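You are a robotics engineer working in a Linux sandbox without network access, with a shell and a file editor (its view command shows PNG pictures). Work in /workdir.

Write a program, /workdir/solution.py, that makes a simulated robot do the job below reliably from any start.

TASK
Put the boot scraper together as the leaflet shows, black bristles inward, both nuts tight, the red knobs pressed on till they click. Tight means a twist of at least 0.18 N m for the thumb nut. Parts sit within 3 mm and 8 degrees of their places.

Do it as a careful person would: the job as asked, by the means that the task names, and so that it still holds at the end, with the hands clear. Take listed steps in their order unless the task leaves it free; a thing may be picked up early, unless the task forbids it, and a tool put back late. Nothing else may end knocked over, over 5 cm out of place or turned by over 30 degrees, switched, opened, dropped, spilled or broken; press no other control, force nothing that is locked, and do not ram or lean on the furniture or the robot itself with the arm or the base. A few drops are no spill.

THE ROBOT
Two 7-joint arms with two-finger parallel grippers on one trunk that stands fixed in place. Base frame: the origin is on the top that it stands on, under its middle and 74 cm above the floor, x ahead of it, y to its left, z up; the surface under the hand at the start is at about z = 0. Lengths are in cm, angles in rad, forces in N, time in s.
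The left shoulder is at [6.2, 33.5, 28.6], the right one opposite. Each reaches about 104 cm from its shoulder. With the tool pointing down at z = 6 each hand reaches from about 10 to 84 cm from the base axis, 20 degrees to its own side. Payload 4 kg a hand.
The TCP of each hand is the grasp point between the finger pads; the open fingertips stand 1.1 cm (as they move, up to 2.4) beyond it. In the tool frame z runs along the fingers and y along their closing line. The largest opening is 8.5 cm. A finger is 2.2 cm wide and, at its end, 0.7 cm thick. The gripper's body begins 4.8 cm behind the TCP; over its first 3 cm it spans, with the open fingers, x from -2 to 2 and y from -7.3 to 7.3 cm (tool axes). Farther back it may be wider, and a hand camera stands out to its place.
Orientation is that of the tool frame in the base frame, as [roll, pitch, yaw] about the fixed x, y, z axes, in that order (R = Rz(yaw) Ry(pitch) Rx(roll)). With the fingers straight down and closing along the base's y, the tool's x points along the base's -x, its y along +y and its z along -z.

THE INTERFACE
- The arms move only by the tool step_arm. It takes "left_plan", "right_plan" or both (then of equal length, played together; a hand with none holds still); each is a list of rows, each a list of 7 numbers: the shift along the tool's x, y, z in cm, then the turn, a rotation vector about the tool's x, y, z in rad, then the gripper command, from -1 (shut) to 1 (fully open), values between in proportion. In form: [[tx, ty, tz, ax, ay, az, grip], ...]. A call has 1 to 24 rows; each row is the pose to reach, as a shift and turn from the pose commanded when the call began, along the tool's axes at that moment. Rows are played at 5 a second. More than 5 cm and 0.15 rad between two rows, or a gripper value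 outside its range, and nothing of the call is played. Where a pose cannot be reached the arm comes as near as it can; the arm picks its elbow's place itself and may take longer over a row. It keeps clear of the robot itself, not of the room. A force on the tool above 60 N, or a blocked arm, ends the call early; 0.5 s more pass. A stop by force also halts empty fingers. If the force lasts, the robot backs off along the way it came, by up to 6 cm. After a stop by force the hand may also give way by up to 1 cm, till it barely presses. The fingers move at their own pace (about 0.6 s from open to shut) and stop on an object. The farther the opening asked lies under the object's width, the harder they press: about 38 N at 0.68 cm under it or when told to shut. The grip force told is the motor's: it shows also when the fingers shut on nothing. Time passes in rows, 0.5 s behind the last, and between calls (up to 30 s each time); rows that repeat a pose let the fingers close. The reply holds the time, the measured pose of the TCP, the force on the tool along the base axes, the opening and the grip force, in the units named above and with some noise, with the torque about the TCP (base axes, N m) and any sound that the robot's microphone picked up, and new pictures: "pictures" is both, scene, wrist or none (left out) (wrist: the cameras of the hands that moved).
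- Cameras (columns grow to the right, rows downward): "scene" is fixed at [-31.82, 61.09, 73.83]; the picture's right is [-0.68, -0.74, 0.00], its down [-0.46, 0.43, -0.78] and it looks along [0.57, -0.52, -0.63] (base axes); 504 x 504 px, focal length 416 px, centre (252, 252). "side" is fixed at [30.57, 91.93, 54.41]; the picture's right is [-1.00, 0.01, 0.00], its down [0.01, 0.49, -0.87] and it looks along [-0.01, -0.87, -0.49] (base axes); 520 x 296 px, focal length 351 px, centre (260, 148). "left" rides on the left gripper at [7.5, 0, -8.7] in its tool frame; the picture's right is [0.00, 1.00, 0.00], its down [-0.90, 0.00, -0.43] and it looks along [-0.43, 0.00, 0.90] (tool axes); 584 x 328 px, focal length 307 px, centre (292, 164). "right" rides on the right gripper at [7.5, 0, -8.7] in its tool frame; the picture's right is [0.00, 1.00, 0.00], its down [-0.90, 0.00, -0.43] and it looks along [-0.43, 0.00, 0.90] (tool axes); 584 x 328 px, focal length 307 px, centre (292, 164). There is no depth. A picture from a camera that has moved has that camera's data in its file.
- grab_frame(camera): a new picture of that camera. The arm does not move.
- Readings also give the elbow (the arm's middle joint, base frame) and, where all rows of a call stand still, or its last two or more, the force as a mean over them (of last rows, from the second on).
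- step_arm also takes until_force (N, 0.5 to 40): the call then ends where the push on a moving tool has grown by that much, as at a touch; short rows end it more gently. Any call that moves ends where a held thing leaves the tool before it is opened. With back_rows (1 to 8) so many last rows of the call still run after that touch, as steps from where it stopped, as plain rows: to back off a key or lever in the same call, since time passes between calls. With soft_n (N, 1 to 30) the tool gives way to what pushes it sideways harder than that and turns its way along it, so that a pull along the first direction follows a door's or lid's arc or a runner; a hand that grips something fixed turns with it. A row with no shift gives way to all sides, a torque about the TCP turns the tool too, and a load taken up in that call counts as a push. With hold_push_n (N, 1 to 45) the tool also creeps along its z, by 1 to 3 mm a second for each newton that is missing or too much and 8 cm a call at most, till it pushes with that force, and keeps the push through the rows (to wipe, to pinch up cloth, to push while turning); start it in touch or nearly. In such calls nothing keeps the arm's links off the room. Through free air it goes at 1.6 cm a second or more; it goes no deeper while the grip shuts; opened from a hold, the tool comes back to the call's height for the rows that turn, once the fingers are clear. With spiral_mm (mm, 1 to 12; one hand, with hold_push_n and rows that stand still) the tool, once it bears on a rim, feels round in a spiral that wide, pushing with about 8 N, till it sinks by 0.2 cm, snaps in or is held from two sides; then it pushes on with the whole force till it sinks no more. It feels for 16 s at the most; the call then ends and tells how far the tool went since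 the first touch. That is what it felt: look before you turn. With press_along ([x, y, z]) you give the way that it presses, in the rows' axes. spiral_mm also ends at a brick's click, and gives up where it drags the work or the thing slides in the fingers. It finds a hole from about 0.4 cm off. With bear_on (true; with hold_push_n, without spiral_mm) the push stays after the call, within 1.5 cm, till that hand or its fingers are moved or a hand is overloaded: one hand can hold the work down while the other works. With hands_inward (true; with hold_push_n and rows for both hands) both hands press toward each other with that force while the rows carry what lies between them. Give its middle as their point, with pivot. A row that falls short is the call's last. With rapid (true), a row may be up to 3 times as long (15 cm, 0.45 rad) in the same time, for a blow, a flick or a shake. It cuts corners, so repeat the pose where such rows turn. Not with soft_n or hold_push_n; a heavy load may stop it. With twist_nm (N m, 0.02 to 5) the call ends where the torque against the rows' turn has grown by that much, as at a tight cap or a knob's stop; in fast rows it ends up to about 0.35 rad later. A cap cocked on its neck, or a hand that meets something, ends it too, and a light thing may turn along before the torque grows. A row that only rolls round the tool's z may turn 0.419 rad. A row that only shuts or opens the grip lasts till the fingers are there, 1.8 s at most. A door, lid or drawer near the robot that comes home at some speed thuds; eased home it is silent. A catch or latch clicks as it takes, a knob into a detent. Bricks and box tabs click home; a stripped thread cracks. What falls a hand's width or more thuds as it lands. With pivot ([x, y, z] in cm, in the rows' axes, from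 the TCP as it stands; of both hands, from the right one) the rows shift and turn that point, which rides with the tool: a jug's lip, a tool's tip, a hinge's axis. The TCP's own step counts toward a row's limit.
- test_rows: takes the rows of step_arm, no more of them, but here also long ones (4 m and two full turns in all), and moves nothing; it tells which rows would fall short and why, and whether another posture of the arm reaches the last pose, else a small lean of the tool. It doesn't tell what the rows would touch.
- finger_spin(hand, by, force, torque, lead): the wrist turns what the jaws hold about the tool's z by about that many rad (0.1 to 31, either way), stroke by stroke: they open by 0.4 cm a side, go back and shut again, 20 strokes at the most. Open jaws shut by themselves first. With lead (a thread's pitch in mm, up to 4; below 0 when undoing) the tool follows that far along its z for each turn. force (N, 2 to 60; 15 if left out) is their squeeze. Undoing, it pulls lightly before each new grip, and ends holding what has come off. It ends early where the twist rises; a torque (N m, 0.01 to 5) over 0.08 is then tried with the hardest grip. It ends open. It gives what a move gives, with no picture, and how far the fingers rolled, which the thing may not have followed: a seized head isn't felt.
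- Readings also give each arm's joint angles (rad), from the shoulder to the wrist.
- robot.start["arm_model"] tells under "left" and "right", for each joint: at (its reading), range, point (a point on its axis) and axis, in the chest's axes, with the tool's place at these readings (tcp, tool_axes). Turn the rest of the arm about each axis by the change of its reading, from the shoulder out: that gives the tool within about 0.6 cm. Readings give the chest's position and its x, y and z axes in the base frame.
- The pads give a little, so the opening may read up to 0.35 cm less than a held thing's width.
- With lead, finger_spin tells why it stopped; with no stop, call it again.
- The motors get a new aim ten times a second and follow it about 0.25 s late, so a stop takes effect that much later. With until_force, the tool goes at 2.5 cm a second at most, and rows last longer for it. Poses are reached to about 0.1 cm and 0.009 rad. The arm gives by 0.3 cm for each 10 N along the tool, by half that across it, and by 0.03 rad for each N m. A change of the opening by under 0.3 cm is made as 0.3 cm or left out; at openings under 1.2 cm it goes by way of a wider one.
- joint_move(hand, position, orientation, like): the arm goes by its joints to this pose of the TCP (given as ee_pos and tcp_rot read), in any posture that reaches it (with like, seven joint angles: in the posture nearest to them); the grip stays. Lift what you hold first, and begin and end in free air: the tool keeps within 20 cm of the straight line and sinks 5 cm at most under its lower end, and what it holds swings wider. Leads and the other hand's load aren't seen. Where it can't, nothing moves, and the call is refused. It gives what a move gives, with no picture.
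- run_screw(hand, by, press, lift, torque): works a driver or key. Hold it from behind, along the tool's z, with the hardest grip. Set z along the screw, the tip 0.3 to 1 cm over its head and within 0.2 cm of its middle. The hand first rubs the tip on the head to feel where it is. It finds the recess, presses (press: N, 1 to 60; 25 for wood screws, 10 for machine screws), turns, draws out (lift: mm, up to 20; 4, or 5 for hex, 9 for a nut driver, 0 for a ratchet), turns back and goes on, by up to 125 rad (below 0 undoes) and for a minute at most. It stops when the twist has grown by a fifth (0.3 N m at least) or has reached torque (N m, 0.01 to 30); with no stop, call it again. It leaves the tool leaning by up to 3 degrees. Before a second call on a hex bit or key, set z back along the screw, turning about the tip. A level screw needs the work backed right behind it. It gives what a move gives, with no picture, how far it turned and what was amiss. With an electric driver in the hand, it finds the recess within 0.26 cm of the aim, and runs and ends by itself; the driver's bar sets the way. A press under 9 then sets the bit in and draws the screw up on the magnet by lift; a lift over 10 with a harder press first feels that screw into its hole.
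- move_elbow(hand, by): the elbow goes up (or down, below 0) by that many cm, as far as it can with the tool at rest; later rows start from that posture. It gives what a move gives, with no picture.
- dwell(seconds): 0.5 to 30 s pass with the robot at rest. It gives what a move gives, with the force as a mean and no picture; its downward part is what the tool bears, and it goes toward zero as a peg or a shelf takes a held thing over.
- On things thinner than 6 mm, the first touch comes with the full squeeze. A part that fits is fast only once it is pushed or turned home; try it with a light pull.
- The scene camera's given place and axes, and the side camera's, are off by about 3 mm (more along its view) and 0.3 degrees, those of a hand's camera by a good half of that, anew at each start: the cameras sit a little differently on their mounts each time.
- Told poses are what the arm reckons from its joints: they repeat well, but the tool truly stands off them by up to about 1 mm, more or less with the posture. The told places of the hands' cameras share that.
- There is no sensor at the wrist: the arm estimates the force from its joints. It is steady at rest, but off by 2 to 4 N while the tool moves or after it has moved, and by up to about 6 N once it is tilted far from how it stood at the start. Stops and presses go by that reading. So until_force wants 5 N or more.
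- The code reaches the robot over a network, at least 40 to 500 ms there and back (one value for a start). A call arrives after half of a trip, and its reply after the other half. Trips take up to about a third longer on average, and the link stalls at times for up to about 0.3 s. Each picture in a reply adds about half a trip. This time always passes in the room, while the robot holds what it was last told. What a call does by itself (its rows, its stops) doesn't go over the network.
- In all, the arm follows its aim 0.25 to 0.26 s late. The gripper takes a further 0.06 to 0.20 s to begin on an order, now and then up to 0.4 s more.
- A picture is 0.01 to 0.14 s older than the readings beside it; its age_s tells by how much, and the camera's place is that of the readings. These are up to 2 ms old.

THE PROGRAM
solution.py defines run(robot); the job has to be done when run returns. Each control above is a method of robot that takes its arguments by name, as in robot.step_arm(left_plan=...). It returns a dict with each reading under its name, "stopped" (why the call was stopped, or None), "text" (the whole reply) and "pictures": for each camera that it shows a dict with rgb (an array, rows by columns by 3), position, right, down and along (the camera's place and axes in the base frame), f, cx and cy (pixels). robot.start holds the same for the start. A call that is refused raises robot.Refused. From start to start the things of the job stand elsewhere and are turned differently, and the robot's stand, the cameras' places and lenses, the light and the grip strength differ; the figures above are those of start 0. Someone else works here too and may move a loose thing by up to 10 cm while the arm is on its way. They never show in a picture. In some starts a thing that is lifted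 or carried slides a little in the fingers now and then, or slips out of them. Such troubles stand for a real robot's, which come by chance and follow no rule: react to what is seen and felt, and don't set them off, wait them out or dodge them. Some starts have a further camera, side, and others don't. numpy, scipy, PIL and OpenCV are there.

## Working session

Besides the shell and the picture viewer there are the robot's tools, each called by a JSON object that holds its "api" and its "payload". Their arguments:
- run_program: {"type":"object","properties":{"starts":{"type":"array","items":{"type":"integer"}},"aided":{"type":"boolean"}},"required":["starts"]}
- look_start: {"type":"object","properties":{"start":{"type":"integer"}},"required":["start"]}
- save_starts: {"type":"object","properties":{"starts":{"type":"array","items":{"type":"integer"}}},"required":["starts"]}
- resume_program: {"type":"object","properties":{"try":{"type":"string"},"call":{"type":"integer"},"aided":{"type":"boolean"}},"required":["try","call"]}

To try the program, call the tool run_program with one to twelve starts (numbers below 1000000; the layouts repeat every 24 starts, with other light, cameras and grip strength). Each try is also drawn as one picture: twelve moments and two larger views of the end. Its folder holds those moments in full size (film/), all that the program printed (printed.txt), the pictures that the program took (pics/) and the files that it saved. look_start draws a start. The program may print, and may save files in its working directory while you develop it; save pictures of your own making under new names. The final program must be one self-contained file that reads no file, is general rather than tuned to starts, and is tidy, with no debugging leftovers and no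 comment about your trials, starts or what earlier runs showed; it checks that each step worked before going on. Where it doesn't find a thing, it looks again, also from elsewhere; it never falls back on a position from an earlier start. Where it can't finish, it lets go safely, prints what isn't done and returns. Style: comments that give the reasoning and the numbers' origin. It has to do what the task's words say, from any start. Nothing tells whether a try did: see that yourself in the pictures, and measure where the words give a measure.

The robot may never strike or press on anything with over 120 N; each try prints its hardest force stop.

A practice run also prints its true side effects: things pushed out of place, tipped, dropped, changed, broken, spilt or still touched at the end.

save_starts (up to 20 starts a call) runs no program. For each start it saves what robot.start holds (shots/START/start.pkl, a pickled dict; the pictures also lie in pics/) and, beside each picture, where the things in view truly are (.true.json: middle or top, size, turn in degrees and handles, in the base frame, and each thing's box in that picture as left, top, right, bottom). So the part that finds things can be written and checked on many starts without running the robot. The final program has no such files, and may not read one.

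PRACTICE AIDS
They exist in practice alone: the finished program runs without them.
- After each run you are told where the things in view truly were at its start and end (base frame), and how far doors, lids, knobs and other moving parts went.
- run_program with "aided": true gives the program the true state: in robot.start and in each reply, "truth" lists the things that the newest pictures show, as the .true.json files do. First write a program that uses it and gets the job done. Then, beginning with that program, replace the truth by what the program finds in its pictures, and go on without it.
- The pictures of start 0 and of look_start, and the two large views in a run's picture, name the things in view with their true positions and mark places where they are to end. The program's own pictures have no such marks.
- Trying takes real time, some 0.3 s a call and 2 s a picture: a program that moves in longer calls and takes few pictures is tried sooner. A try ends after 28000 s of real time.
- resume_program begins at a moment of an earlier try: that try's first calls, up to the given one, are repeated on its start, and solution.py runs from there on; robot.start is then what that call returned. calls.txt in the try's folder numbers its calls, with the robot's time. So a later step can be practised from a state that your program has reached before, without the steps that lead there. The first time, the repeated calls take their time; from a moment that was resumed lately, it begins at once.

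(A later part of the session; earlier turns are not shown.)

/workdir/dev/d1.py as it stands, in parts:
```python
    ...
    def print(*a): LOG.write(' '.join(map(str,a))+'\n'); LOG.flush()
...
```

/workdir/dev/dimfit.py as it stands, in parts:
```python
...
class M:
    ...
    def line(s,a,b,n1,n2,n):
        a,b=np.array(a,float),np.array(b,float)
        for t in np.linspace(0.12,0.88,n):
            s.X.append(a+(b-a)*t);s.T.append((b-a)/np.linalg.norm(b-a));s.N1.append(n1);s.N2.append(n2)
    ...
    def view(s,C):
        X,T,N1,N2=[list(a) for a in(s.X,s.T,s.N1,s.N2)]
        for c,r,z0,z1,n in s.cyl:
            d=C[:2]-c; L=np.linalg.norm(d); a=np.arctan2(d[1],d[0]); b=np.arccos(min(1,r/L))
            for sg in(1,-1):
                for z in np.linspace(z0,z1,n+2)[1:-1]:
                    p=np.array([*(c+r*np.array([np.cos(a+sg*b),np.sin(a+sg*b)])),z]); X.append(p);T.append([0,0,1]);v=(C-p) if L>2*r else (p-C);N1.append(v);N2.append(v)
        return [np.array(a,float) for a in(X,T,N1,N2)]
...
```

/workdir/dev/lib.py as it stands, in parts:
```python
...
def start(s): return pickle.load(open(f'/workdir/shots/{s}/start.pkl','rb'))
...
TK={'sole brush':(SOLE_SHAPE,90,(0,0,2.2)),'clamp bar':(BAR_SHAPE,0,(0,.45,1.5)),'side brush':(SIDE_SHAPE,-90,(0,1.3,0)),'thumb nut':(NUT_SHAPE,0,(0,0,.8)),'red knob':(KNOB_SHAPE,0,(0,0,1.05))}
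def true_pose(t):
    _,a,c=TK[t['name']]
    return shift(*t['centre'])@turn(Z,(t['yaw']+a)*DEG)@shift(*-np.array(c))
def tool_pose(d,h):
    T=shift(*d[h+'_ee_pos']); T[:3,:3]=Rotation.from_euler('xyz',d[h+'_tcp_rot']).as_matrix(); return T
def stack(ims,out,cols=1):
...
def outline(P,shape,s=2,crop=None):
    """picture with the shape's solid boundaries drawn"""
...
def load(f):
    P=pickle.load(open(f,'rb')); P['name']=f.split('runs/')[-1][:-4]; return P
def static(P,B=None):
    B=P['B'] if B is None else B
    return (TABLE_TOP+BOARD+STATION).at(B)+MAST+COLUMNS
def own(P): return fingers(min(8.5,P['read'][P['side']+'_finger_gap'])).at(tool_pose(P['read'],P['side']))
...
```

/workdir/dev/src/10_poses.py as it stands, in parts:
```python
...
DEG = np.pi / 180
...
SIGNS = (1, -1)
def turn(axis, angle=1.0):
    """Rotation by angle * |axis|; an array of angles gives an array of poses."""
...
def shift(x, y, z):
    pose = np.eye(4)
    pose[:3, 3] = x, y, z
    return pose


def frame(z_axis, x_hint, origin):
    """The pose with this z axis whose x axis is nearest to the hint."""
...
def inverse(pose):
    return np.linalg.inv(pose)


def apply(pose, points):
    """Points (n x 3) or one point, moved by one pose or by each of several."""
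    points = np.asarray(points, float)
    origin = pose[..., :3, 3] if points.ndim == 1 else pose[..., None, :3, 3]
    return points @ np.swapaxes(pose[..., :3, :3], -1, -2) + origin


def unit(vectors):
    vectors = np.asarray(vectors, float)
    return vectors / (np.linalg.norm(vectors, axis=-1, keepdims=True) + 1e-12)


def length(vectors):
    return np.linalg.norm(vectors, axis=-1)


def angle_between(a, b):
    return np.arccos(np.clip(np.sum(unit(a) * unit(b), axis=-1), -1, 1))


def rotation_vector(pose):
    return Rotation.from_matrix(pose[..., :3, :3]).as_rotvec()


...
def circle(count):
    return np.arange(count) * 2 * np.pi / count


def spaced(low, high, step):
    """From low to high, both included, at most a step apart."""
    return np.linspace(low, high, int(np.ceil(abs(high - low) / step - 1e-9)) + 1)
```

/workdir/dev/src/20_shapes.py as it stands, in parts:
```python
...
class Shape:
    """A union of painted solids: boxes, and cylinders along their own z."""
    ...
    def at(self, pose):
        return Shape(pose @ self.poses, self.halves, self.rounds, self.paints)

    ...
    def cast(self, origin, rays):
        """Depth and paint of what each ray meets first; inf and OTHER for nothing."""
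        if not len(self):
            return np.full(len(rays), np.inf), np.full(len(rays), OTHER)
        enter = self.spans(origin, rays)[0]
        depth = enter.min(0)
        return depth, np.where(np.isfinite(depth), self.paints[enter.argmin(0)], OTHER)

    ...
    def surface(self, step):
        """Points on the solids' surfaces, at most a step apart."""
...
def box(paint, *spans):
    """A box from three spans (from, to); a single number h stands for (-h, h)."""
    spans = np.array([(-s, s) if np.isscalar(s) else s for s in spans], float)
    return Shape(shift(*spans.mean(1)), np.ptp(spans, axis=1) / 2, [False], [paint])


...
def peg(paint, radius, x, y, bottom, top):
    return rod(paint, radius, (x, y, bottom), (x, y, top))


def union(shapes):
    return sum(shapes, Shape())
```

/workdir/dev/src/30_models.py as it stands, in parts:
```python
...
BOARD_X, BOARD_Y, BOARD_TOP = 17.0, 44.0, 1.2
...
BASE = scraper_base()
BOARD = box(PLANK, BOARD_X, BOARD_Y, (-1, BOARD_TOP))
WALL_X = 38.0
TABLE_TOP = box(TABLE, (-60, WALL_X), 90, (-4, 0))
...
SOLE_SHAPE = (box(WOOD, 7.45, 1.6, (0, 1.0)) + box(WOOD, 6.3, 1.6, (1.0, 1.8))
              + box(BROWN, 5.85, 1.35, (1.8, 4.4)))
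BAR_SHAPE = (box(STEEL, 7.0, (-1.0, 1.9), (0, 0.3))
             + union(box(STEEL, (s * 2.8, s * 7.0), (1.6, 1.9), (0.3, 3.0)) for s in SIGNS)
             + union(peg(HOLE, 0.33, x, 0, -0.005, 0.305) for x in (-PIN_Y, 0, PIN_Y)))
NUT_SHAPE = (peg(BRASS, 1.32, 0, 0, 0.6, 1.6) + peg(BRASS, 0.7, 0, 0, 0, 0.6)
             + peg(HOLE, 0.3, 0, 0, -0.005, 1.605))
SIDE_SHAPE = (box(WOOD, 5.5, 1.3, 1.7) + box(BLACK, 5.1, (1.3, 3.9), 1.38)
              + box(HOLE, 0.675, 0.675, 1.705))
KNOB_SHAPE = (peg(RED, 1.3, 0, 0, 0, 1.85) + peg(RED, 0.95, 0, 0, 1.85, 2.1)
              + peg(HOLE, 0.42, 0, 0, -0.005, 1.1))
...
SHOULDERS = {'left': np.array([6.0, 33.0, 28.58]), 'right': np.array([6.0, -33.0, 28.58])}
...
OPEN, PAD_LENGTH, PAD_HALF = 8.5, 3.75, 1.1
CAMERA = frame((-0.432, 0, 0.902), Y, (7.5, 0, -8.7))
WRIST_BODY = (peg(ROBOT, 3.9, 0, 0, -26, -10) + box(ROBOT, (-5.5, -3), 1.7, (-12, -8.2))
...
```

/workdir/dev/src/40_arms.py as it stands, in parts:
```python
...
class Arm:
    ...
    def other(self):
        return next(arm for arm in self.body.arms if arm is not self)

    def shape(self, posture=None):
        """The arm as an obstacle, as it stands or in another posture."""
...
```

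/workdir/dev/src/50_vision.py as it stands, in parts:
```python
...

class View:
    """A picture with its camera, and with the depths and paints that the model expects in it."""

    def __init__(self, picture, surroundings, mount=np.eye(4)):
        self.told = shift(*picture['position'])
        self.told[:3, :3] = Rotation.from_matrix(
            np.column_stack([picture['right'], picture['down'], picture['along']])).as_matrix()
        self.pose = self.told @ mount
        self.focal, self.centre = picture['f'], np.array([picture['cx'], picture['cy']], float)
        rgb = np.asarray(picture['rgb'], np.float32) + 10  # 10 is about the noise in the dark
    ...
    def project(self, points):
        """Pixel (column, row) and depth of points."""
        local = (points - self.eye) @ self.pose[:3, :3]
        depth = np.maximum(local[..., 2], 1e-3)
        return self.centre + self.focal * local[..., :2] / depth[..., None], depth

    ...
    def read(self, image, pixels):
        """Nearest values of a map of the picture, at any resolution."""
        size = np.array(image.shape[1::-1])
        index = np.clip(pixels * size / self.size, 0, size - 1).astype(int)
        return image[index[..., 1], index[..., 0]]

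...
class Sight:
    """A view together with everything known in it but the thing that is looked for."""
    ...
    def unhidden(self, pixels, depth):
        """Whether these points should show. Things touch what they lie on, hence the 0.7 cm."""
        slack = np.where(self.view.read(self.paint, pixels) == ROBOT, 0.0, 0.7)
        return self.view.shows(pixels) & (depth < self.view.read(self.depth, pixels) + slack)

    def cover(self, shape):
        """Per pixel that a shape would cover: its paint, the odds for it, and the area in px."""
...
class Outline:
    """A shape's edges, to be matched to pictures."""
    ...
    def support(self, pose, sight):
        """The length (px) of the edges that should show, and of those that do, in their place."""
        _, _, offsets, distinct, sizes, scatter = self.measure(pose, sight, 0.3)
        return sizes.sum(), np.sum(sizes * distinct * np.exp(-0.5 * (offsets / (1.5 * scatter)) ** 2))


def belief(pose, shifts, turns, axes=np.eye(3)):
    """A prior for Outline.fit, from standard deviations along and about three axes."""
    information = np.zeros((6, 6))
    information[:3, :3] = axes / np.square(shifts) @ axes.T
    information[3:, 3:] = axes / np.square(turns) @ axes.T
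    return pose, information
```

View /workdir/tmp/a.png

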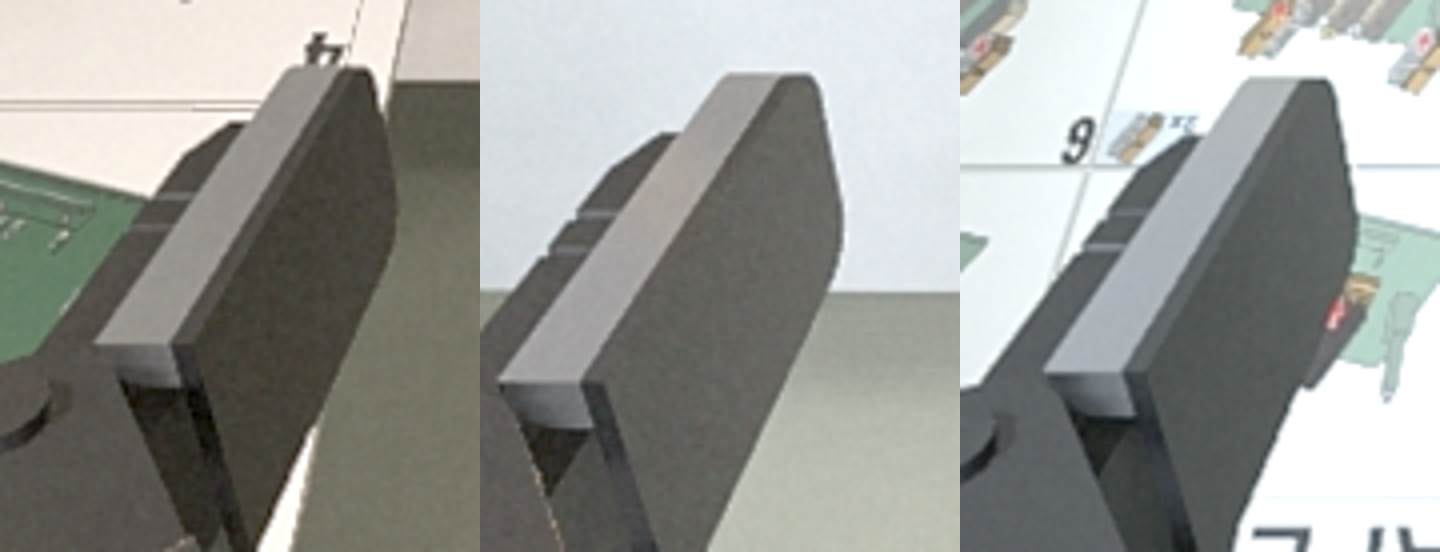

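```bash
cd /workdir && cat > tmp/t3.py <<'E'
import sys,time; sys.path.insert(0,'/workdir/dev')
from lib import *
def told(P):
    T=shift(*P['position']); T[:3,:3]=np.column_stack([P['right'],P['down'],P['along']]); return T
L=[inverse(tool_pose(start(s),h))@told(start(s)['pictures'][h]) for s in range(24) for h in SHOULDERS]
print(np.mean(L,0),np.std(L,0)); print(start(0)['pictures']['left']['right'],start(0)['pictures']['left']['position'])
for s in range(4): print(told(start(s)['pictures']['left'])[:3].ravel(), start(s)['left_ee_pos'],start(s)['left_tcp_rot'])
# strip in nominal camera frame
def strip(dims):
    yi,yo,zr,zt=dims; rows=[]
    for s in SIGNS:
        for z in np.linspace(zr+.2,zt-.9,12):
            rows+=[((1.1,s*yi,z),(0,s,0)),((1.1,s*yo,z),(0,-s,0))]
        for y in np.linspace(yi+.12,yo-.12,8): rows+=[((1.1,s*y,zr),(0,0,1))]
    p,n=map(np.array,zip(*rows)); return np.stack([p+0.03*n,p-0.03*n])
def calib(P,dims):
    pts=apply(inverse(CAMERA),strip(dims).reshape(-1,3))
    tone=cv2.GaussianBlur(np.log(np.asarray(P['rgb'],np.float32).mean(-1)+10),(0,0),0.8)
    best=np.zeros(3)
    for step,n in((0.06,9),(0.015,5)):
        g=best+step*(np.mgrid[-n:n+1,-n:n+1,-n:n+1].reshape(3,-1).T)
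        l=pts-g[:,None]; px=(np.array([P['cx'],P['cy']])+P['f']*l[...,:2]/l[...,2:]-0.5).astype(np.float32)
        t=cv2.remap(tone,px,None,cv2.INTER_LINEAR).reshape(len(g),2,-1)
        sc=np.clip(t[:,0]-t[:,1],-.3,.3).mean(1); best=g[sc.argmax()]
    return best,sc.max()
if __name__=='__main__':
    Ps=[start(s)['pictures'][h] for s in range(24) for h in SHOULDERS]
    for yo in(4.9,4.95,5.0,5.05):
        dims=(4.38,yo,-2.65,1.08); t=time.time()
        R=[calib(P,dims) for P in Ps]; E=np.array([CAMERA[:3,:3]@r[0] for r in R]); sc=np.array([r[1] for r in R])
        print(dims,E.mean(0),E.std(0),sc.mean(),sc.min(),time.time()-t)
E
python3 tmp/t3.py
```

```text
[[ 0.    -0.903 -0.43   7.511]
 [ 1.     0.     0.    -0.004]
 [-0.    -0.43   0.903 -8.675]
 [ 0.     0.     0.     1.   ]] [[0.001 0.    0.001 0.026]
 [0.    0.001 0.001 0.025]
 [0.001 0.001 0.    0.021]
 [0.    0.    0.    0.   ]]
[ 0.     1.    -0.001] [46.62 40.42 36.07]
[ 0.     0.902  0.432 46.62   1.     0.    -0.001 40.42  -0.001  0.432 -0.902 36.07 ] [54.14, 40.46, 27.43] [3.142, 0.002, 3.141]
[-0.001  0.903  0.429 34.27   1.     0.001 -0.    19.21  -0.001  0.429 -0.903 43.47 ] [41.78, 19.26, 34.81] [3.141, 0.0, -3.142]
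[-0.002  0.902  0.432 34.61   1.     0.002  0.001 18.66  -0.     0.432 -0.902 41.25 ] [42.11, 18.69, 32.6] [-3.141, 0.002, -3.14]
[-0.001  0.902  0.431 42.11   1.     0.001  0.001 48.33   0.001  0.431 -0.902 36.8  ] [49.65, 48.36, 28.14] [3.14, 0.0, -3.139]
(4.38, 4.9, -2.65, 1.08) [-0.063 -0.016  0.077] [0.133 0.106 0.194] 0.27715346 0.26539648 1.0999054908752441
(4.38, 4.95, -2.65, 1.08) [-0.013 -0.013  0.024] [0.133 0.109 0.194] 0.2780271 0.2656785 1.010596752166748
(4.38, 5.0, -2.65, 1.08) [ 0.024 -0.017 -0.014] [0.136 0.111 0.199] 0.23541279 0.17835915 0.7556395530700684
(4.38, 5.05, -2.65, 1.08) [ 0.082 -0.019 -0.062] [0.15  0.118 0.199] 0.18876886 0.16913968 0.734243631362915
```

```bash
cd /workdir && sed -i 's/CAMERA = frame((-0.432, 0, 0.902), Y, (7.5, 0, -8.7))/CAMERA = frame((-0.43, 0, 0.903), Y, (7.51, 0, -8.675))/' dev/src/30_models.py && cat > tmp/t4.py <<'E'
import sys,time; sys.path.insert(0,'/workdir/tmp')
from t3 import *
Ps=[start(s)['pictures'][h] for s in range(24) for h in SHOULDERS]
for dims in((4.38,4.93,-2.65,1.08),(4.40,4.95,-2.65,1.08),(4.40,4.95,-2.63,1.08),(4.42,4.97,-2.63,1.08)):
    R=[calib(P,dims) for P in Ps]; E=np.array([CAMERA[:3,:3]@r[0] for r in R]); sc=np.array([r[1] for r in R])
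    print(dims,E.mean(0),E.std(0),sc.mean(),sc.min())
dims=(4.40,4.95,-2.63,1.08)
BO=Outline(BASE,0.6)
for run in sorted(glob.glob('/workdir/runs/01[12]_*')):
    Ps=[load(f) for f in sorted(glob.glob(run+'/*.pkl'))]
    for h in SHOULDERS:
        Q=[P for P in Ps if P['side']==h]
        if not Q: continue
        R=[calib(P,dims) for P in Q[:6]]; E=np.array([r[0] for r in R]); m=np.median(E,0)
        print(run[-8:],h,m,E.std(0),'%.2f'%min(r[1] for r in R))
        for P in Q:
            if 'survey' not in P['name']: continue
            out=[]
            for mount in(np.eye(4),shift(*m)):
                v=View(P,static(P)+own(P),mount); s=Sight(v); tot,good=BO.support(P['B'],s)
                if tot<1500: break
                p=BO.fit(P['B'],[s],(.5,.3,.2,.1,.1),belief(P['B'],[1]*3,[1e-3,1e-3,.05])); out.append((p-P['B'])[:3,3])
            if out: print('      ',*out)
E
python3 tmp/t4.py | tail -n +11
```

```text
[-0.002  0.902  0.432 34.61   1.     0.002  0.001 18.66  -0.     0.432 -0.902 41.25 ] [42.11, 18.69, 32.6] [-3.141, 0.002, -3.14]
[-0.001  0.902  0.431 42.11   1.     0.001  0.001 48.33   0.001  0.431 -0.902 36.8  ] [49.65, 48.36, 28.14] [3.14, 0.0, -3.139]
(4.38, 4.93, -2.65, 1.08) [-0.059 -0.014  0.009] [0.132 0.106 0.193] 0.27848086 0.26940036
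(4.4, 4.95, -2.65, 1.08) [-0.03  -0.015 -0.015] [0.133 0.108 0.198] 0.27934778 0.2679399
(4.4, 4.95, -2.63, 1.08) [-0.03  -0.015  0.004] [0.136 0.11  0.199] 0.28103864 0.2672093
(4.42, 4.97, -2.63, 1.08) [-0.006 -0.013 -0.022] [0.136 0.111 0.197] 0.28212622 0.2735421
1_start0 left [-0.09   0.15  -0.068] [0.014 0.009 0.019] 0.27
       [ 0.236 -0.064  0.018] [ 0.08  -0.035  0.117]
       [ 0.142 -0.26  -0.144] [ 0.008 -0.154 -0.067]
       [-0.076 -0.204 -0.112] [-0.069 -0.036 -0.029]
       [-0.143 -0.173  0.018] [ 0.004 -0.096  0.103]
1_start0 right [-0.21   0.075 -0.082] [0.007 0.016 0.019] 0.25
       [-0.059 -0.296 -0.354] [-0.106 -0.118 -0.211]
_start14 left [ 0.007  0.007 -0.06 ] [0.013 0.011 0.022] 0.26
       [ 0.011  0.13  -0.424] [ 0.022  0.132 -0.37 ]
       [ 0.052  0.053 -0.392] [ 0.059  0.059 -0.333]
       [ 0.07   0.163 -0.166] [ 0.074  0.172 -0.107]
       [0.059 0.022 0.   ] [0.052 0.024 0.059]
1_start2 left [-0.082 -0.052  0.307] [0.007 0.007 0.014] 0.27
       [0.23  0.206 0.173] [ 0.163  0.219 -0.139]
       [0.166 0.098 0.148] [ 0.143  0.11  -0.173]
       [0.072 0.052 0.389] [0.154 0.074 0.078]
       [ 0.061 -0.091  0.433] [ 0.122 -0.15   0.116]
1_start2 right [0.    0.098 0.068] [0.007 0.007 0.011] 0.25
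       [ 0.127 -0.028 -0.092] [ 0.013 -0.021 -0.123]
_start22 left [-0.112 -0.09   0.27 ] [0.007 0.007 0.012] 0.25
       [0.169 0.081 0.194] [ 0.164  0.16  -0.1  ]
       [0.032 0.125 0.412] [0.161 0.128 0.137]
       [0.034 0.092 0.277] [0.148 0.033 0.002]
       [ 0.023 -0.022  0.412] [ 0.136 -0.083  0.134]
2_start1 right [ 0.15 -0.21 -0.3 ] [0.009 0.006 0.01 ] 0.27
       [-0.226  0.156 -0.138] [0.014 0.005 0.146]
       [-0.29   0.145 -0.156] [ 0.007 -0.007  0.048]
_start14 left [ 0.     0.015 -0.06 ] [0.007 0.011 0.017] 0.26
       [ 0.012  0.12  -0.425] [ 0.015  0.12  -0.375]
       [ 0.047  0.036 -0.4  ] [ 0.046  0.049 -0.34 ]
       [ 0.073  0.178 -0.179] [ 0.074  0.196 -0.121]
       [0.068 0.009 0.014] [0.068 0.017 0.074]
_start14 right [ 0.03   0.045 -0.12 ] [0.006 0.007 0.019] 0.26
       [-0.041  0.052 -0.103] [-0.068  0.009  0.024]
_start18 left [-0.098  0.195  0.022] [0.014 0.007 0.016] 0.27
       [ 0.153 -0.026 -0.129] [-0.06  -0.039 -0.087]
       [ 0.096 -0.143 -0.128] [-0.099 -0.048 -0.098]
       [-0.182 -0.203 -0.061] [-0.196  0.015 -0.061]
       [-0.361 -0.15   0.002] [-0.179 -0.03   0.002]
_start18 right [ 0.007 -0.037 -0.098] [0.007 0.007 0.007] 0.26
_start22 left [-0.105 -0.09   0.277] [0.007 0.007 0.011] 0.25
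       [0.169 0.069 0.183] [ 0.162  0.138 -0.119]
       [0.052 0.123 0.405] [0.174 0.123 0.121]
       [0.054 0.078 0.347] [0.161 0.018 0.062]
       [0.027 0.017 0.365] [ 0.132 -0.042  0.079]
_start22 right [-0.12   0.203 -0.495] [0.007 0.011 0.011] 0.25
       [ 0.199 -0.052 -0.446] [ 0.17  -0.002  0.1  ]
_start23 left [-0.263 -0.09   0.135] [0.013 0.006 0.018] 0.26
       [-0.046  0.261  0.547] [-0.114  0.003  0.117]
       [-0.21  -0.277  0.135] [-0.162 -0.053 -0.071]
       [-0.412 -0.034  0.114] [-0.146  0.032 -0.027]
       [-0.173  0.179  0.279] [ 0.017 -0.019  0.126]
_start23 right [-0.022  0.135 -0.06 ] [0.011 0.01  0.01 ] 0.26
       [ 0.093 -0.115 -0.216] [-0.024 -0.106 -0.124]
2_start5 left [0.007 0.075 0.263] [0.007 0.    0.013] 0.26
       [0.052 0.207 0.18 ] [-0.063  0.097 -0.041]
       [0.101 0.066 0.081] [-0.032  0.003 -0.148]
       [0.055 0.195 0.24 ] [-0.069  0.183 -0.002]
       [-0.005 -0.02   0.423] [-0.013  0.082  0.17 ]
2_start5 right [-0.045 -0.06  -0.3  ] [0.011 0.006 0.009] 0.26
       [-0.144  0.07  -0.273] [-0.005  0.003 -0.009]
2_start6 left [ 0.015 -0.277 -0.045] [0.014 0.007 0.016] 0.27
       [-0.177 -0.055 -0.104] [ 0.071  0.071 -0.149]
       [-0.144 -0.03  -0.14 ] [ 0.137 -0.04  -0.158]
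       [-0.044  0.165  0.01 ] [ 0.082 -0.085  0.026]
       [0.144 0.082 0.048] [-0.006 -0.152  0.06 ]
2_start6 right [-0.105  0.     0.075] [0.01  0.007 0.017] 0.27
       [-0.077 -0.121  0.126] [-0.039 -0.011  0.071]
2_start7 left [-0.24  0.12  0.3 ] [0.007 0.007 0.007] 0.28
       [-0.189 -0.007  0.47 ] [0.093 0.001 0.183]
       [-0.259 -0.156  0.382] [ 0.023 -0.148  0.095]
2_start7 right [ 0.157  0.075 -0.075] [0.007 0.007 0.019] 0.27
       [ 0.1    0.198 -0.189] [-0.028  0.08  -0.112]
       [ 0.094  0.167 -0.196] [-0.037  0.078 -0.132]
```

```bash
cd /workdir && cat > tmp/t5.py <<'E'
import sys,time; sys.path.insert(0,'/workdir/tmp'); sys.path.insert(0,'/workdir/dev')
from lib import *
# rectified top views of the fixtures
def rect(P,B,x0,x1,y0,y1,z,k=28):
    xs=np.arange(x0,x1,1/k); ys=np.arange(y0,y1,1/k)
    G=np.stack(np.broadcast_arrays(xs[::-1,None],ys[None,::-1],z),-1)
    v=View(P,Shape()); px,_=v.project(apply(B,G.reshape(-1,3)))
    im=cv2.remap(P['rgb'],(px.reshape(len(xs),len(ys),2)-.5).astype(np.float32),None,cv2.INTER_CUBIC)
    I=Image.fromarray(im); d=ImageDraw.Draw(I)
    for x in range(int(x0),int(x1)+1,2): d.text((0,(x1-x)*k-5),'-%d'%x if 0 else str(x),fill=(0,255,255)); d.line([14,(x1-x)*k,22,(x1-x)*k],fill=(0,255,255))
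    for y in range(int(y0),int(y1)+1,2): d.text(((y1-y)*k-5,10),str(y),fill=(0,255,255)); d.line([(y1-y)*k,0,(y1-y)*k,8],fill=(0,255,255))
    d.text((30,30),str(np.round(apply(inverse(B),v.eye),1)),fill=(255,0,0))
    return I
ims=[]
for f in('012_start5/14_clamp','012_start1/15_clamp'):
    P=load('/workdir/runs/'+f+'.pkl'); ims.append(rect(P,P['B'],0,18,18,36,2.0))
n=0
for f in sorted(glob.glob('/workdir/runs/01[12]_*/*_[nk]*.pkl')):
    P=load(f); t=apply(inverse(P['B']),P['target'])
    if abs(t[0]+12)<4 and -28<t[1]<-19 and n<4 and f[-12:-10]!='xx' and int(f.split('/')[-1][:2])%3==0: ims.append(rect(P,P['B'],-18,-6,-32,-14,1.2)); n+=1
stack(ims,'/workdir/tmp/a.png',2)
E
python3 tmp/t5.py
```

```text
(no output)
```

View /workdir/tmp/a.png

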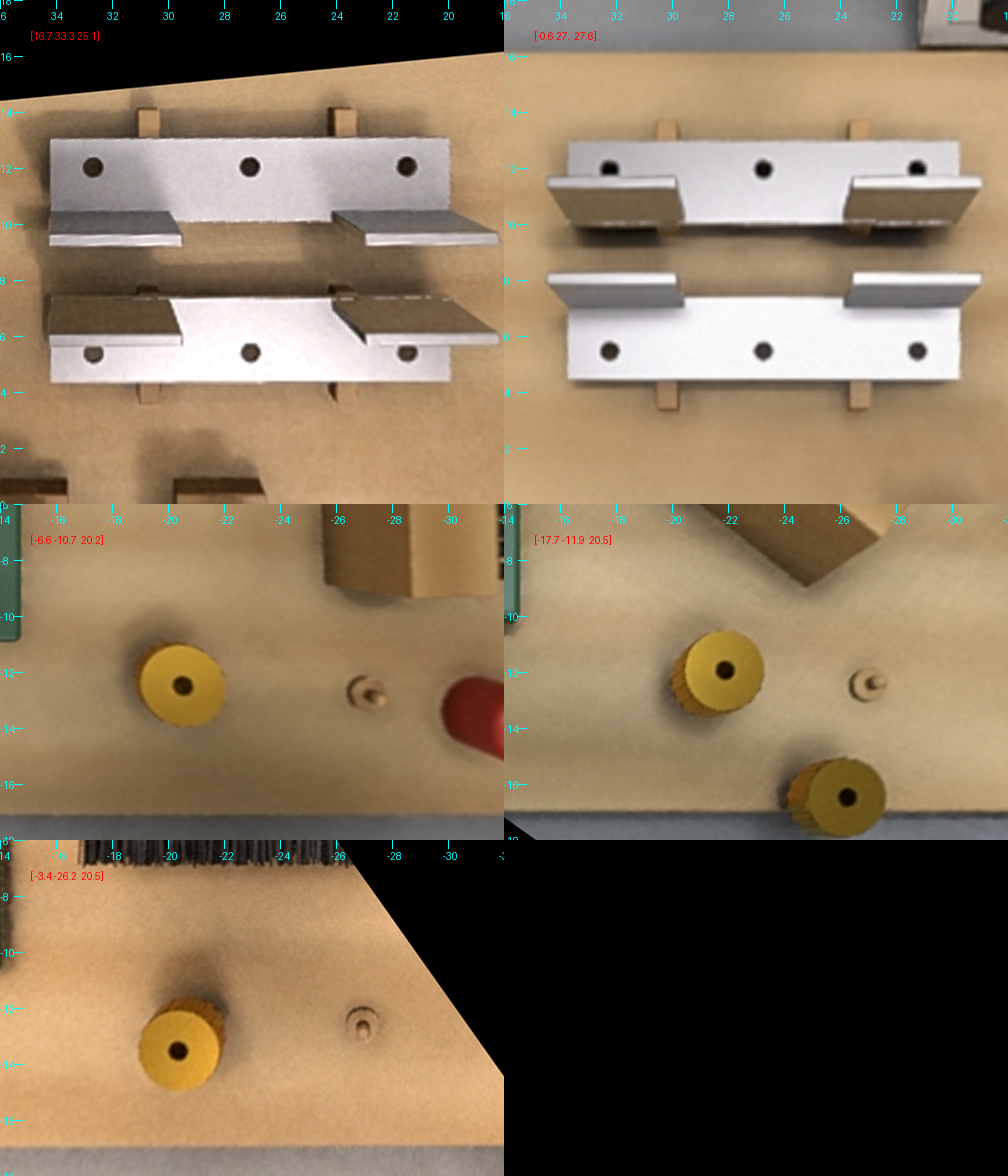

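```bash
cd /workdir && python3 - <<'E'
import re
p='dev/src/30_models.py'; s=open(p).read()
s=s.replace("""BOARD = box(PLANK, BOARD_X, BOARD_Y, (-1, BOARD_TOP))
""","""# The board bears two pairs of rails for the bars and two pegs for the nuts.
BOARD = union([box(PLANK, BOARD_X, BOARD_Y, (-1, BOARD_TOP))]
              + [box(WOOD, x, (y - 0.36, y + 0.36), (BOARD_TOP, 2.0))
                 for x in ((3.4, 7.9), (9.5, 14.0)) for y in (23.5, 30.5)]
              + [peg(WOOD, radius, -12.5, y, BOARD_TOP, top)
                 for radius, top in ((0.6, 1.5), (0.2, 2.4)) for y in (-21, -27)])
""")
open(p,'w').write(s)
p='dev/src/50_vision.py'; s=open(p).read()
s=s.replace("""class View:
""","""def camera_mount(picture):
    \"\"\"Where a hand's camera truly sits, seen from its told place.

    The open pads are in view at a known place. The side of each is a light strip
    between dark faces; the camera is where the strips' edges show the most contrast.
    \"\"\"
    inner, outer, rear = 4.42, 4.97, -2.61
    edges = [((PAD_HALF, s * y, z), s * inward * Y) for s in SIGNS
             for y, inward in ((inner, 1), (outer, -1)) for z in np.linspace(rear + 0.2, 0.2, 12)]
    edges += [((PAD_HALF, s * y, rear), Z) for s in SIGNS for y in np.linspace(inner + 0.12, outer - 0.12, 8)]
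    points, inward = map(np.array, zip(*edges))
    points = apply(inverse(CAMERA), np.r_[points + 0.03 * inward, points - 0.03 * inward])
    tone = cv2.GaussianBlur(np.log(np.asarray(picture['rgb'], np.float32).mean(-1) + 10), (0, 0), 0.8)
    best = np.zeros(3)
    for step, n in ((0.06, 12), (0.015, 5)):
        places = best + step * np.mgrid[-n:n + 1, -n:n + 1, -n:n + 1].reshape(3, -1).T
        local = points - places[:, None]
        pixels = picture['f'] * local[..., :2] / local[..., 2:] + (picture['cx'] - 0.5, picture['cy'] - 0.5)
        light, dark = np.split(cv2.remap(tone, pixels.astype(np.float32), None, cv2.INTER_LINEAR), 2, 1)
        best = places[np.clip(light - dark, -0.3, 0.3).mean(1).argmax()]
    return shift(*best)


class View:
""")
open(p,'w').write(s)
E
cat > dev/src/60_parts.py <<'E'

# ------------------------------------------------------------------ parts

def spread_axes():
    """26 attitudes whose z axes cover the sphere, at most 28 degrees from any direction."""
    return [frame(z, X, (0, 0, 0)) for z in itertools.product((-1, 0, 1), repeat=3) if any(z)]


class Kind:
    """What is known of one kind of part, in its own frame."""

    def __init__(self, name, shape, key, count, twins, is_round=False):
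        self.name, self.shape, self.count, self.is_round = name, shape, count, is_round
        self.key = shape[key:key + 1]  # the solid whose paint tells the part from all else
        self.twins = np.array(twins)   # the turns that leave it as it is
        self.outline = Outline(shape, 0.25 if is_round else 0.5)
        self.points = shape[shape.paints != HOLE].surface(0.6)
        rolls = [turn(Z, end) @ turn(X, roll) for end in circle(3 - len(twins)) for roll in circle(4)]
        self.attitudes = spread_axes() if is_round else rolls

    def middle(self, pose):
        return apply(pose, self.outline.middle)

    def nearest_twin(self, pose, other):
        """Of the poses that look like this one, the one that is turned most like another."""
        if self.is_round:
            return frame(pose[:3, 2], other[:3, 0], pose[:3, 3])
        twins = pose @ self.twins
        return twins[length(rotation_vector(inverse(other) @ twins)).argmin()]

    def apart(self, pose, other):
        """The distance and the angle between two poses of the part."""
        pose = self.nearest_twin(pose, other)
        return length(self.middle(pose) - self.middle(other)), length(rotation_vector(inverse(other) @ pose))

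    def evidence(self, pose, sight):
        """How much better a picture is explained with the part there than without.

        Colours count per 25 px of area and edges per 3 px of length. Of the edges
        that should show, a third are matched by chance.
        """
        _, odds, area = sight.cover(self.shape.at(pose))
        expected, found = self.outline.support(pose, sight)
        return odds.sum() * area / 25 + (found - expected / 3) / 3

    def fit(self, pose, sights, reaches):
        return self.outline.fit(pose, sights, reaches, belief(pose, [3] * 3, [0.5] * 3))

    def identify(self, guesses, sights):
        """The pose that the pictures bear out best, its evidence, and its lead over
        the best pose that lies another way up."""
        def ranked(poses):
            return sorted(((sum(self.evidence(p, s) for s in sights), p) for p in poses), key=lambda r: -r[0])

        def distinct(results, angle):
            poses = []
            for _, pose in results:
                if all(self.apart(pose, other)[1] > angle for other in poses):
                    poses.append(pose)
            return poses

        reaches = (0.8, 0.5, 0.3) if self.is_round else (2.0, 1.4, 1.0, 0.6, 0.4)
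        results = ranked(self.fit(pose, sights, reaches) for pose in guesses)
        results = ranked(self.fit(pose, sights, (0.4, 0.3, 0.2, 0.15)) for pose in distinct(results, 0.3)[:5])
        evidence, best = results[0]
        rivals = [e for e, pose in results if self.apart(pose, best)[1] > 0.6]
        return best, evidence, evidence - max(rivals + [0])

    def seeds(self, sights, ground, grid):
        """Places and headings at which the key paint shows, the likeliest first.

        The grid is a block of points (height, x, y), GRID_STEP apart along x and y.
        """
        points, total, seen = grid.reshape(-1, 3), 0, 0
        for sight in sights:
            pixels, depth = sight.view.project(points)
            shows = sight.unhidden(pixels, depth)
            total += shows * sight.view.odds(self.key.paints[0], sight.view.read(sight.paint, pixels), pixels)
            seen += shows
        odds = (total / (seen + 0.3)).reshape(grid.shape[:3]).astype(np.float32)
        headings = circle(1 if self.is_round else 36)[:18]
        cells = GRID_STEP * np.moveaxis(np.mgrid[-10:11, -10:11], 0, -1)
        merit = []
        for heading in headings:
            inside = self.key.halves[0, :2] - np.abs(cells @ turn(Z, heading)[:2, :2])
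            kernel = np.clip(inside / GRID_STEP + 0.2, 0, 1).prod(-1)
            merit.append([cv2.filter2D(layer, -1, kernel / kernel.sum(), borderType=cv2.BORDER_CONSTANT)
                          for layer in odds])
        merit = np.array(merit)
        while merit.max() > 0.3:
            heading, *cell = np.unravel_index(merit.argmax(), merit.shape)
            seed = shift(*grid[tuple(cell)]) @ turn(Z, headings[heading])
            seed[:3, :3] = ground[:3, :3] @ seed[:3, :3]
            yield seed
            near = np.abs(apply(inverse(seed), grid[0].reshape(-1, 3))[:, :2]) < self.key.halves[0, :2] + 1.2
            merit[:, :, near.all(1).reshape(grid.shape[1:3])] = 0

    def guesses(self, seed, supports):
        """Each attitude, with its key solid at a seed and resting on what lies there."""
        poses = [seed @ attitude @ shift(*-self.key.poses[0, :3, 3]) for attitude in self.attitudes]
        return [shift(0, 0, max(-self.height_over(pose, supports), -1.5)) @ pose for pose in poses]

    def height_over(self, pose, supports):
        """How far the part would fall, straight down, till it touches."""
        points = apply(pose, self.points)
        eye = self.middle(pose) + 1000 * Z  # so far up that its rays are as good as upright
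        return np.min(supports.near(points * (1, 1, 0), 8).cast(eye, unit(points - eye))[0] - length(points - eye))


GRID_STEP = 0.8
SAME, HALF_Z, HALF_Y = np.eye(4), turn(Z, np.pi), turn(Y, np.pi)
SOLE = Kind('sole brush', SOLE_SHAPE, 2, 3, [SAME, HALF_Z])
BAR = Kind('clamp bar', BAR_SHAPE, 0, 2, [SAME])
NUT = Kind('thumb nut', NUT_SHAPE, 0, 2, [SAME], is_round=True)
SIDE = Kind('side brush', SIDE_SHAPE, 1, 4, [SAME, HALF_Y])
KNOB = Kind('red knob', KNOB_SHAPE, 0, 2, [SAME], is_round=True)
KINDS = SOLE, SIDE, BAR, KNOB, NUT
E
cat > tmp/t6.py <<'E'
import sys,time; sys.path.insert(0,'/workdir/dev')
from lib import *
def views_of(run,tags):
    Ps=[load(f) for f in sorted(glob.glob(run+'/*.pkl'))]; M={}
    for P in Ps:
        if P['side'] not in M: M[P['side']]=camera_mount(P)
    Ps=[P for P in Ps if any(t in P['name'] for t in tags)]
    return Ps,[View(P,static(P)+own(P)+BASE.at(P['B']),M[P['side']]) for P in Ps]
def truth_cmp(kind,pose,T):
    c=apply(pose,TK[kind.name][2]); t=min([t for t in T if t['name']==kind.name],key=lambda t:length(c-t['centre']))
    tilt=angle_between(pose[:3,2],Z)/DEG
    if kind is SIDE: tilt=min(tilt,180-tilt)
    return c-t['centre'],tilt,t['tilt']
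if __name__=='__main__':
  for run in sorted(glob.glob('/workdir/runs/01[12]_*'))[int(sys.argv[1]):int(sys.argv[2])]:
    Ps,V=views_of(run,['survey']); B=Ps[0]['B']; T=Ps[0]['all']; t0=time.time()
    grid=apply(B,np.stack(np.meshgrid(spaced(1,8.5,1.5),np.arange(-34,24,GRID_STEP),np.arange(-56,50,GRID_STEP),indexing='ij'),-1)[...,[1,2,0]].reshape(-1,3)).reshape(6,73,133,3)
    sup=(TABLE_TOP+BOARD+BASE).at(B); found=Shape(); print(run)
    for kind in KINDS:
        S=[Sight(v,found) for v in V]
        for seed in itertools.islice(kind.seeds(S,B,grid),kind.count+2):
            S1=[s for s in [Sight(v,found) for v in V] if s.view.shows(s.view.project(seed[:3,3])[0],-20)]
            pose,ev,lead=kind.identify(kind.guesses(seed,sup),S1)
            d,tilt,tt=truth_cmp(kind,pose,T); ok=length(d)<.5 and abs(tilt-tt)<8
            if ev>5: found+=kind.shape.at(pose)
            print('  ' if ok else ' *',kind.name[:7],len(S1),'ev %.0f lead %.0f'%(ev,lead),d.round(2),'%.0f/%d'%(tilt,tt))
    print('  time',time.time()-t0)
E
python3 tmp/t6.py 0 3
```

```text
/workdir/runs/011_start0
 * sole br 2 ev 597 lead 302 [-0.61 -0.35  0.03] 6/0
 * sole br 3 ev 744 lead 175 [-0.64  0.02 -0.02] 10/0
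   sole br 5 ev 1181 lead 400 [-0.13 -0.2  -0.31] 92/92
 * sole br 5 ev -73 lead -73 [1.97 1.57 1.74] 159/92
 * sole br 2 ev -4 lead -4 [ 0.52 -0.35 -3.58] 90/92
   side br 4 ev 869 lead 440 [ 0.04 -0.06  0.  ] 2/0
   side br 2 ev 622 lead 379 [ 0.1  -0.02 -0.16] 2/0
   side br 1 ev 369 lead 274 [-0.03 -0.11 -0.47] 2/0
   side br 4 ev 779 lead 607 [ 0.15 -0.18  0.16] 4/0
 * side br 1 ev 1015 lead 785 [-6.37 -9.86 17.85] 71/0
 * side br 1 ev 233 lead 84 [ -1.01 -15.11   2.65] 64/0
   clamp b 3 ev 901 lead 109 [-0.07 -0.12  0.  ] 1/0
   clamp b 3 ev 762 lead 53 [ 0.06 -0.09 -0.05] 0/0
 * clamp b 1 ev 492 lead 56 [ -4.05 -83.81   4.42] 160/0
 * clamp b 1 ev 245 lead 133 [  7.62 -45.44   9.73] 48/0
   red kno 5 ev 203 lead 7 [ 0.03 -0.1  -0.16] 7/0
 * red kno 2 ev 81 lead 5 [ 0.09 -0.21 -0.07] 13/0
 * red kno 2 ev 5 lead 1 [ 2.22 -1.24  4.47] 67/0
 * red kno 3 ev -46 lead -46 [ 3.41 -3.24  6.25] 91/0
   thumb n 2 ev 68 lead 11 [ 0.03 -0.18  0.  ] 2/0
   thumb n 5 ev 166 lead 24 [ 0.03 -0.14 -0.09] 3/0
 * thumb n 1 ev 16 lead 6 [ 0.51 -0.27  0.87] 0/0
 * thumb n 3 ev 4 lead 4 [27.94 45.54 -0.67] 15/0
  time 9.03704571723938
/workdir/runs/011_start14
 * sole br 4 ev 959 lead 307 [-0.28 -0.15 -0.43] 20/8
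 * sole br 3 ev 751 lead 160 [-0.63  0.47  0.06] 8/0
 * sole br 3 ev 700 lead 124 [-0.4   0.09  1.32] 14/0
 * sole br 3 ev 129 lead 129 [-0.55 -0.4  -1.24] 36/8
 * sole br 3 ev -634 lead -634 [3.64 5.22 4.22] 66/8
 * side br 2 ev 127 lead 17 [ 1.51 -3.95 -1.16] 25/12
   side br 1 ev 309 lead 247 [-0.48  0.01  0.1 ] 8/12
 * side br 1 ev 3 lead 3 [ 5.02 -2.67 -1.94] 57/12
 * side br 1 ev 0 lead 0 [ 2.99 -7.41  1.69] 28/12Traceback (most recent call last):
  File "/workdir/tmp/t6.py", line 23, in <module>
    pose,ev,lead=kind.identify(kind.guesses(seed,sup),S1)
                 ~~~~~~~~~~~~~^^^^^^^^^^^^^^^^^^^^^^^^^^^
  File "/workdir/dev/src/60_parts.py", line 63, in identify
    results = ranked(self.fit(pose, sights, reaches) for pose in guesses)
  File "/workdir/dev/src/60_parts.py", line 53, in ranked
    return sorted(((sum(self.evidence(p, s) for s in sights), p) for p in poses), key=lambda r: -r[0])
  File "/workdir/dev/src/60_parts.py", line 53, in <genexpr>
    return sorted(((sum(self.evidence(p, s) for s in sights), p) for p in poses), key=lambda r: -r[0])
                                                                          ^^^^^
  File "/workdir/dev/src/60_parts.py", line 63, in <genexpr>
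    results = ranked(self.fit(pose, sights, reaches) for pose in guesses)
                     ~~~~~~~~^^^^^^^^^^^^^^^^^^^^^^^
  File "/workdir/dev/src/60_parts.py", line 47, in fit
    return self.outline.fit(pose, sights, reaches, belief(pose, [3] * 3, [0.5] * 3))
           ~~~~~~~~~~~~~~~~^^^^^^^^^^^^^^^^^^^^^^^^^^^^^^^^^^^^^^^^^^^^^^^^^^^^^^^^^
  File "/workdir/dev/src/50_vision.py", line 253, in fit
    points, gains, offsets, distinct, sizes, scatter = map(np.concatenate, zip(*found))
    ^^^^^^^^^^^^^^^^^^^^^^^^^^^^^^^^^^^^^^^^^^^^^^^^
ValueError: not enough values to unpack (expected 6, got 0)
```

```bash
cd /workdir && cat > tmp/t7.py <<'E'
import sys,time; sys.path.insert(0,'/workdir/tmp')
from t6 import *
ims=[]
for run in ('012_start5','011_start0','012_start18'):
    Ps,V=views_of('/workdir/runs/'+run,['sole'])
    for P,v in zip(Ps,V):
        t=[t for t in P['all'] if np.allclose(t['centre'],P['target'])][0]
        c=v.project(P['target'])[0].astype(int); crop=(c[0]-110,c[1]-100,c[0]+110,c[1]+100)
        P2=dict(P); P2['position']=v.eye
        ims.append(outline(P2,SOLE_SHAPE.at(true_pose(t)),3,crop) if t['tilt']<1 else Image.fromarray(P['rgb']).crop(crop).resize((660,600),Image.BICUBIC))
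stack(ims,'/workdir/tmp/a.png',2)
E
python3 tmp/t7.py
```

```text
(no output)
```

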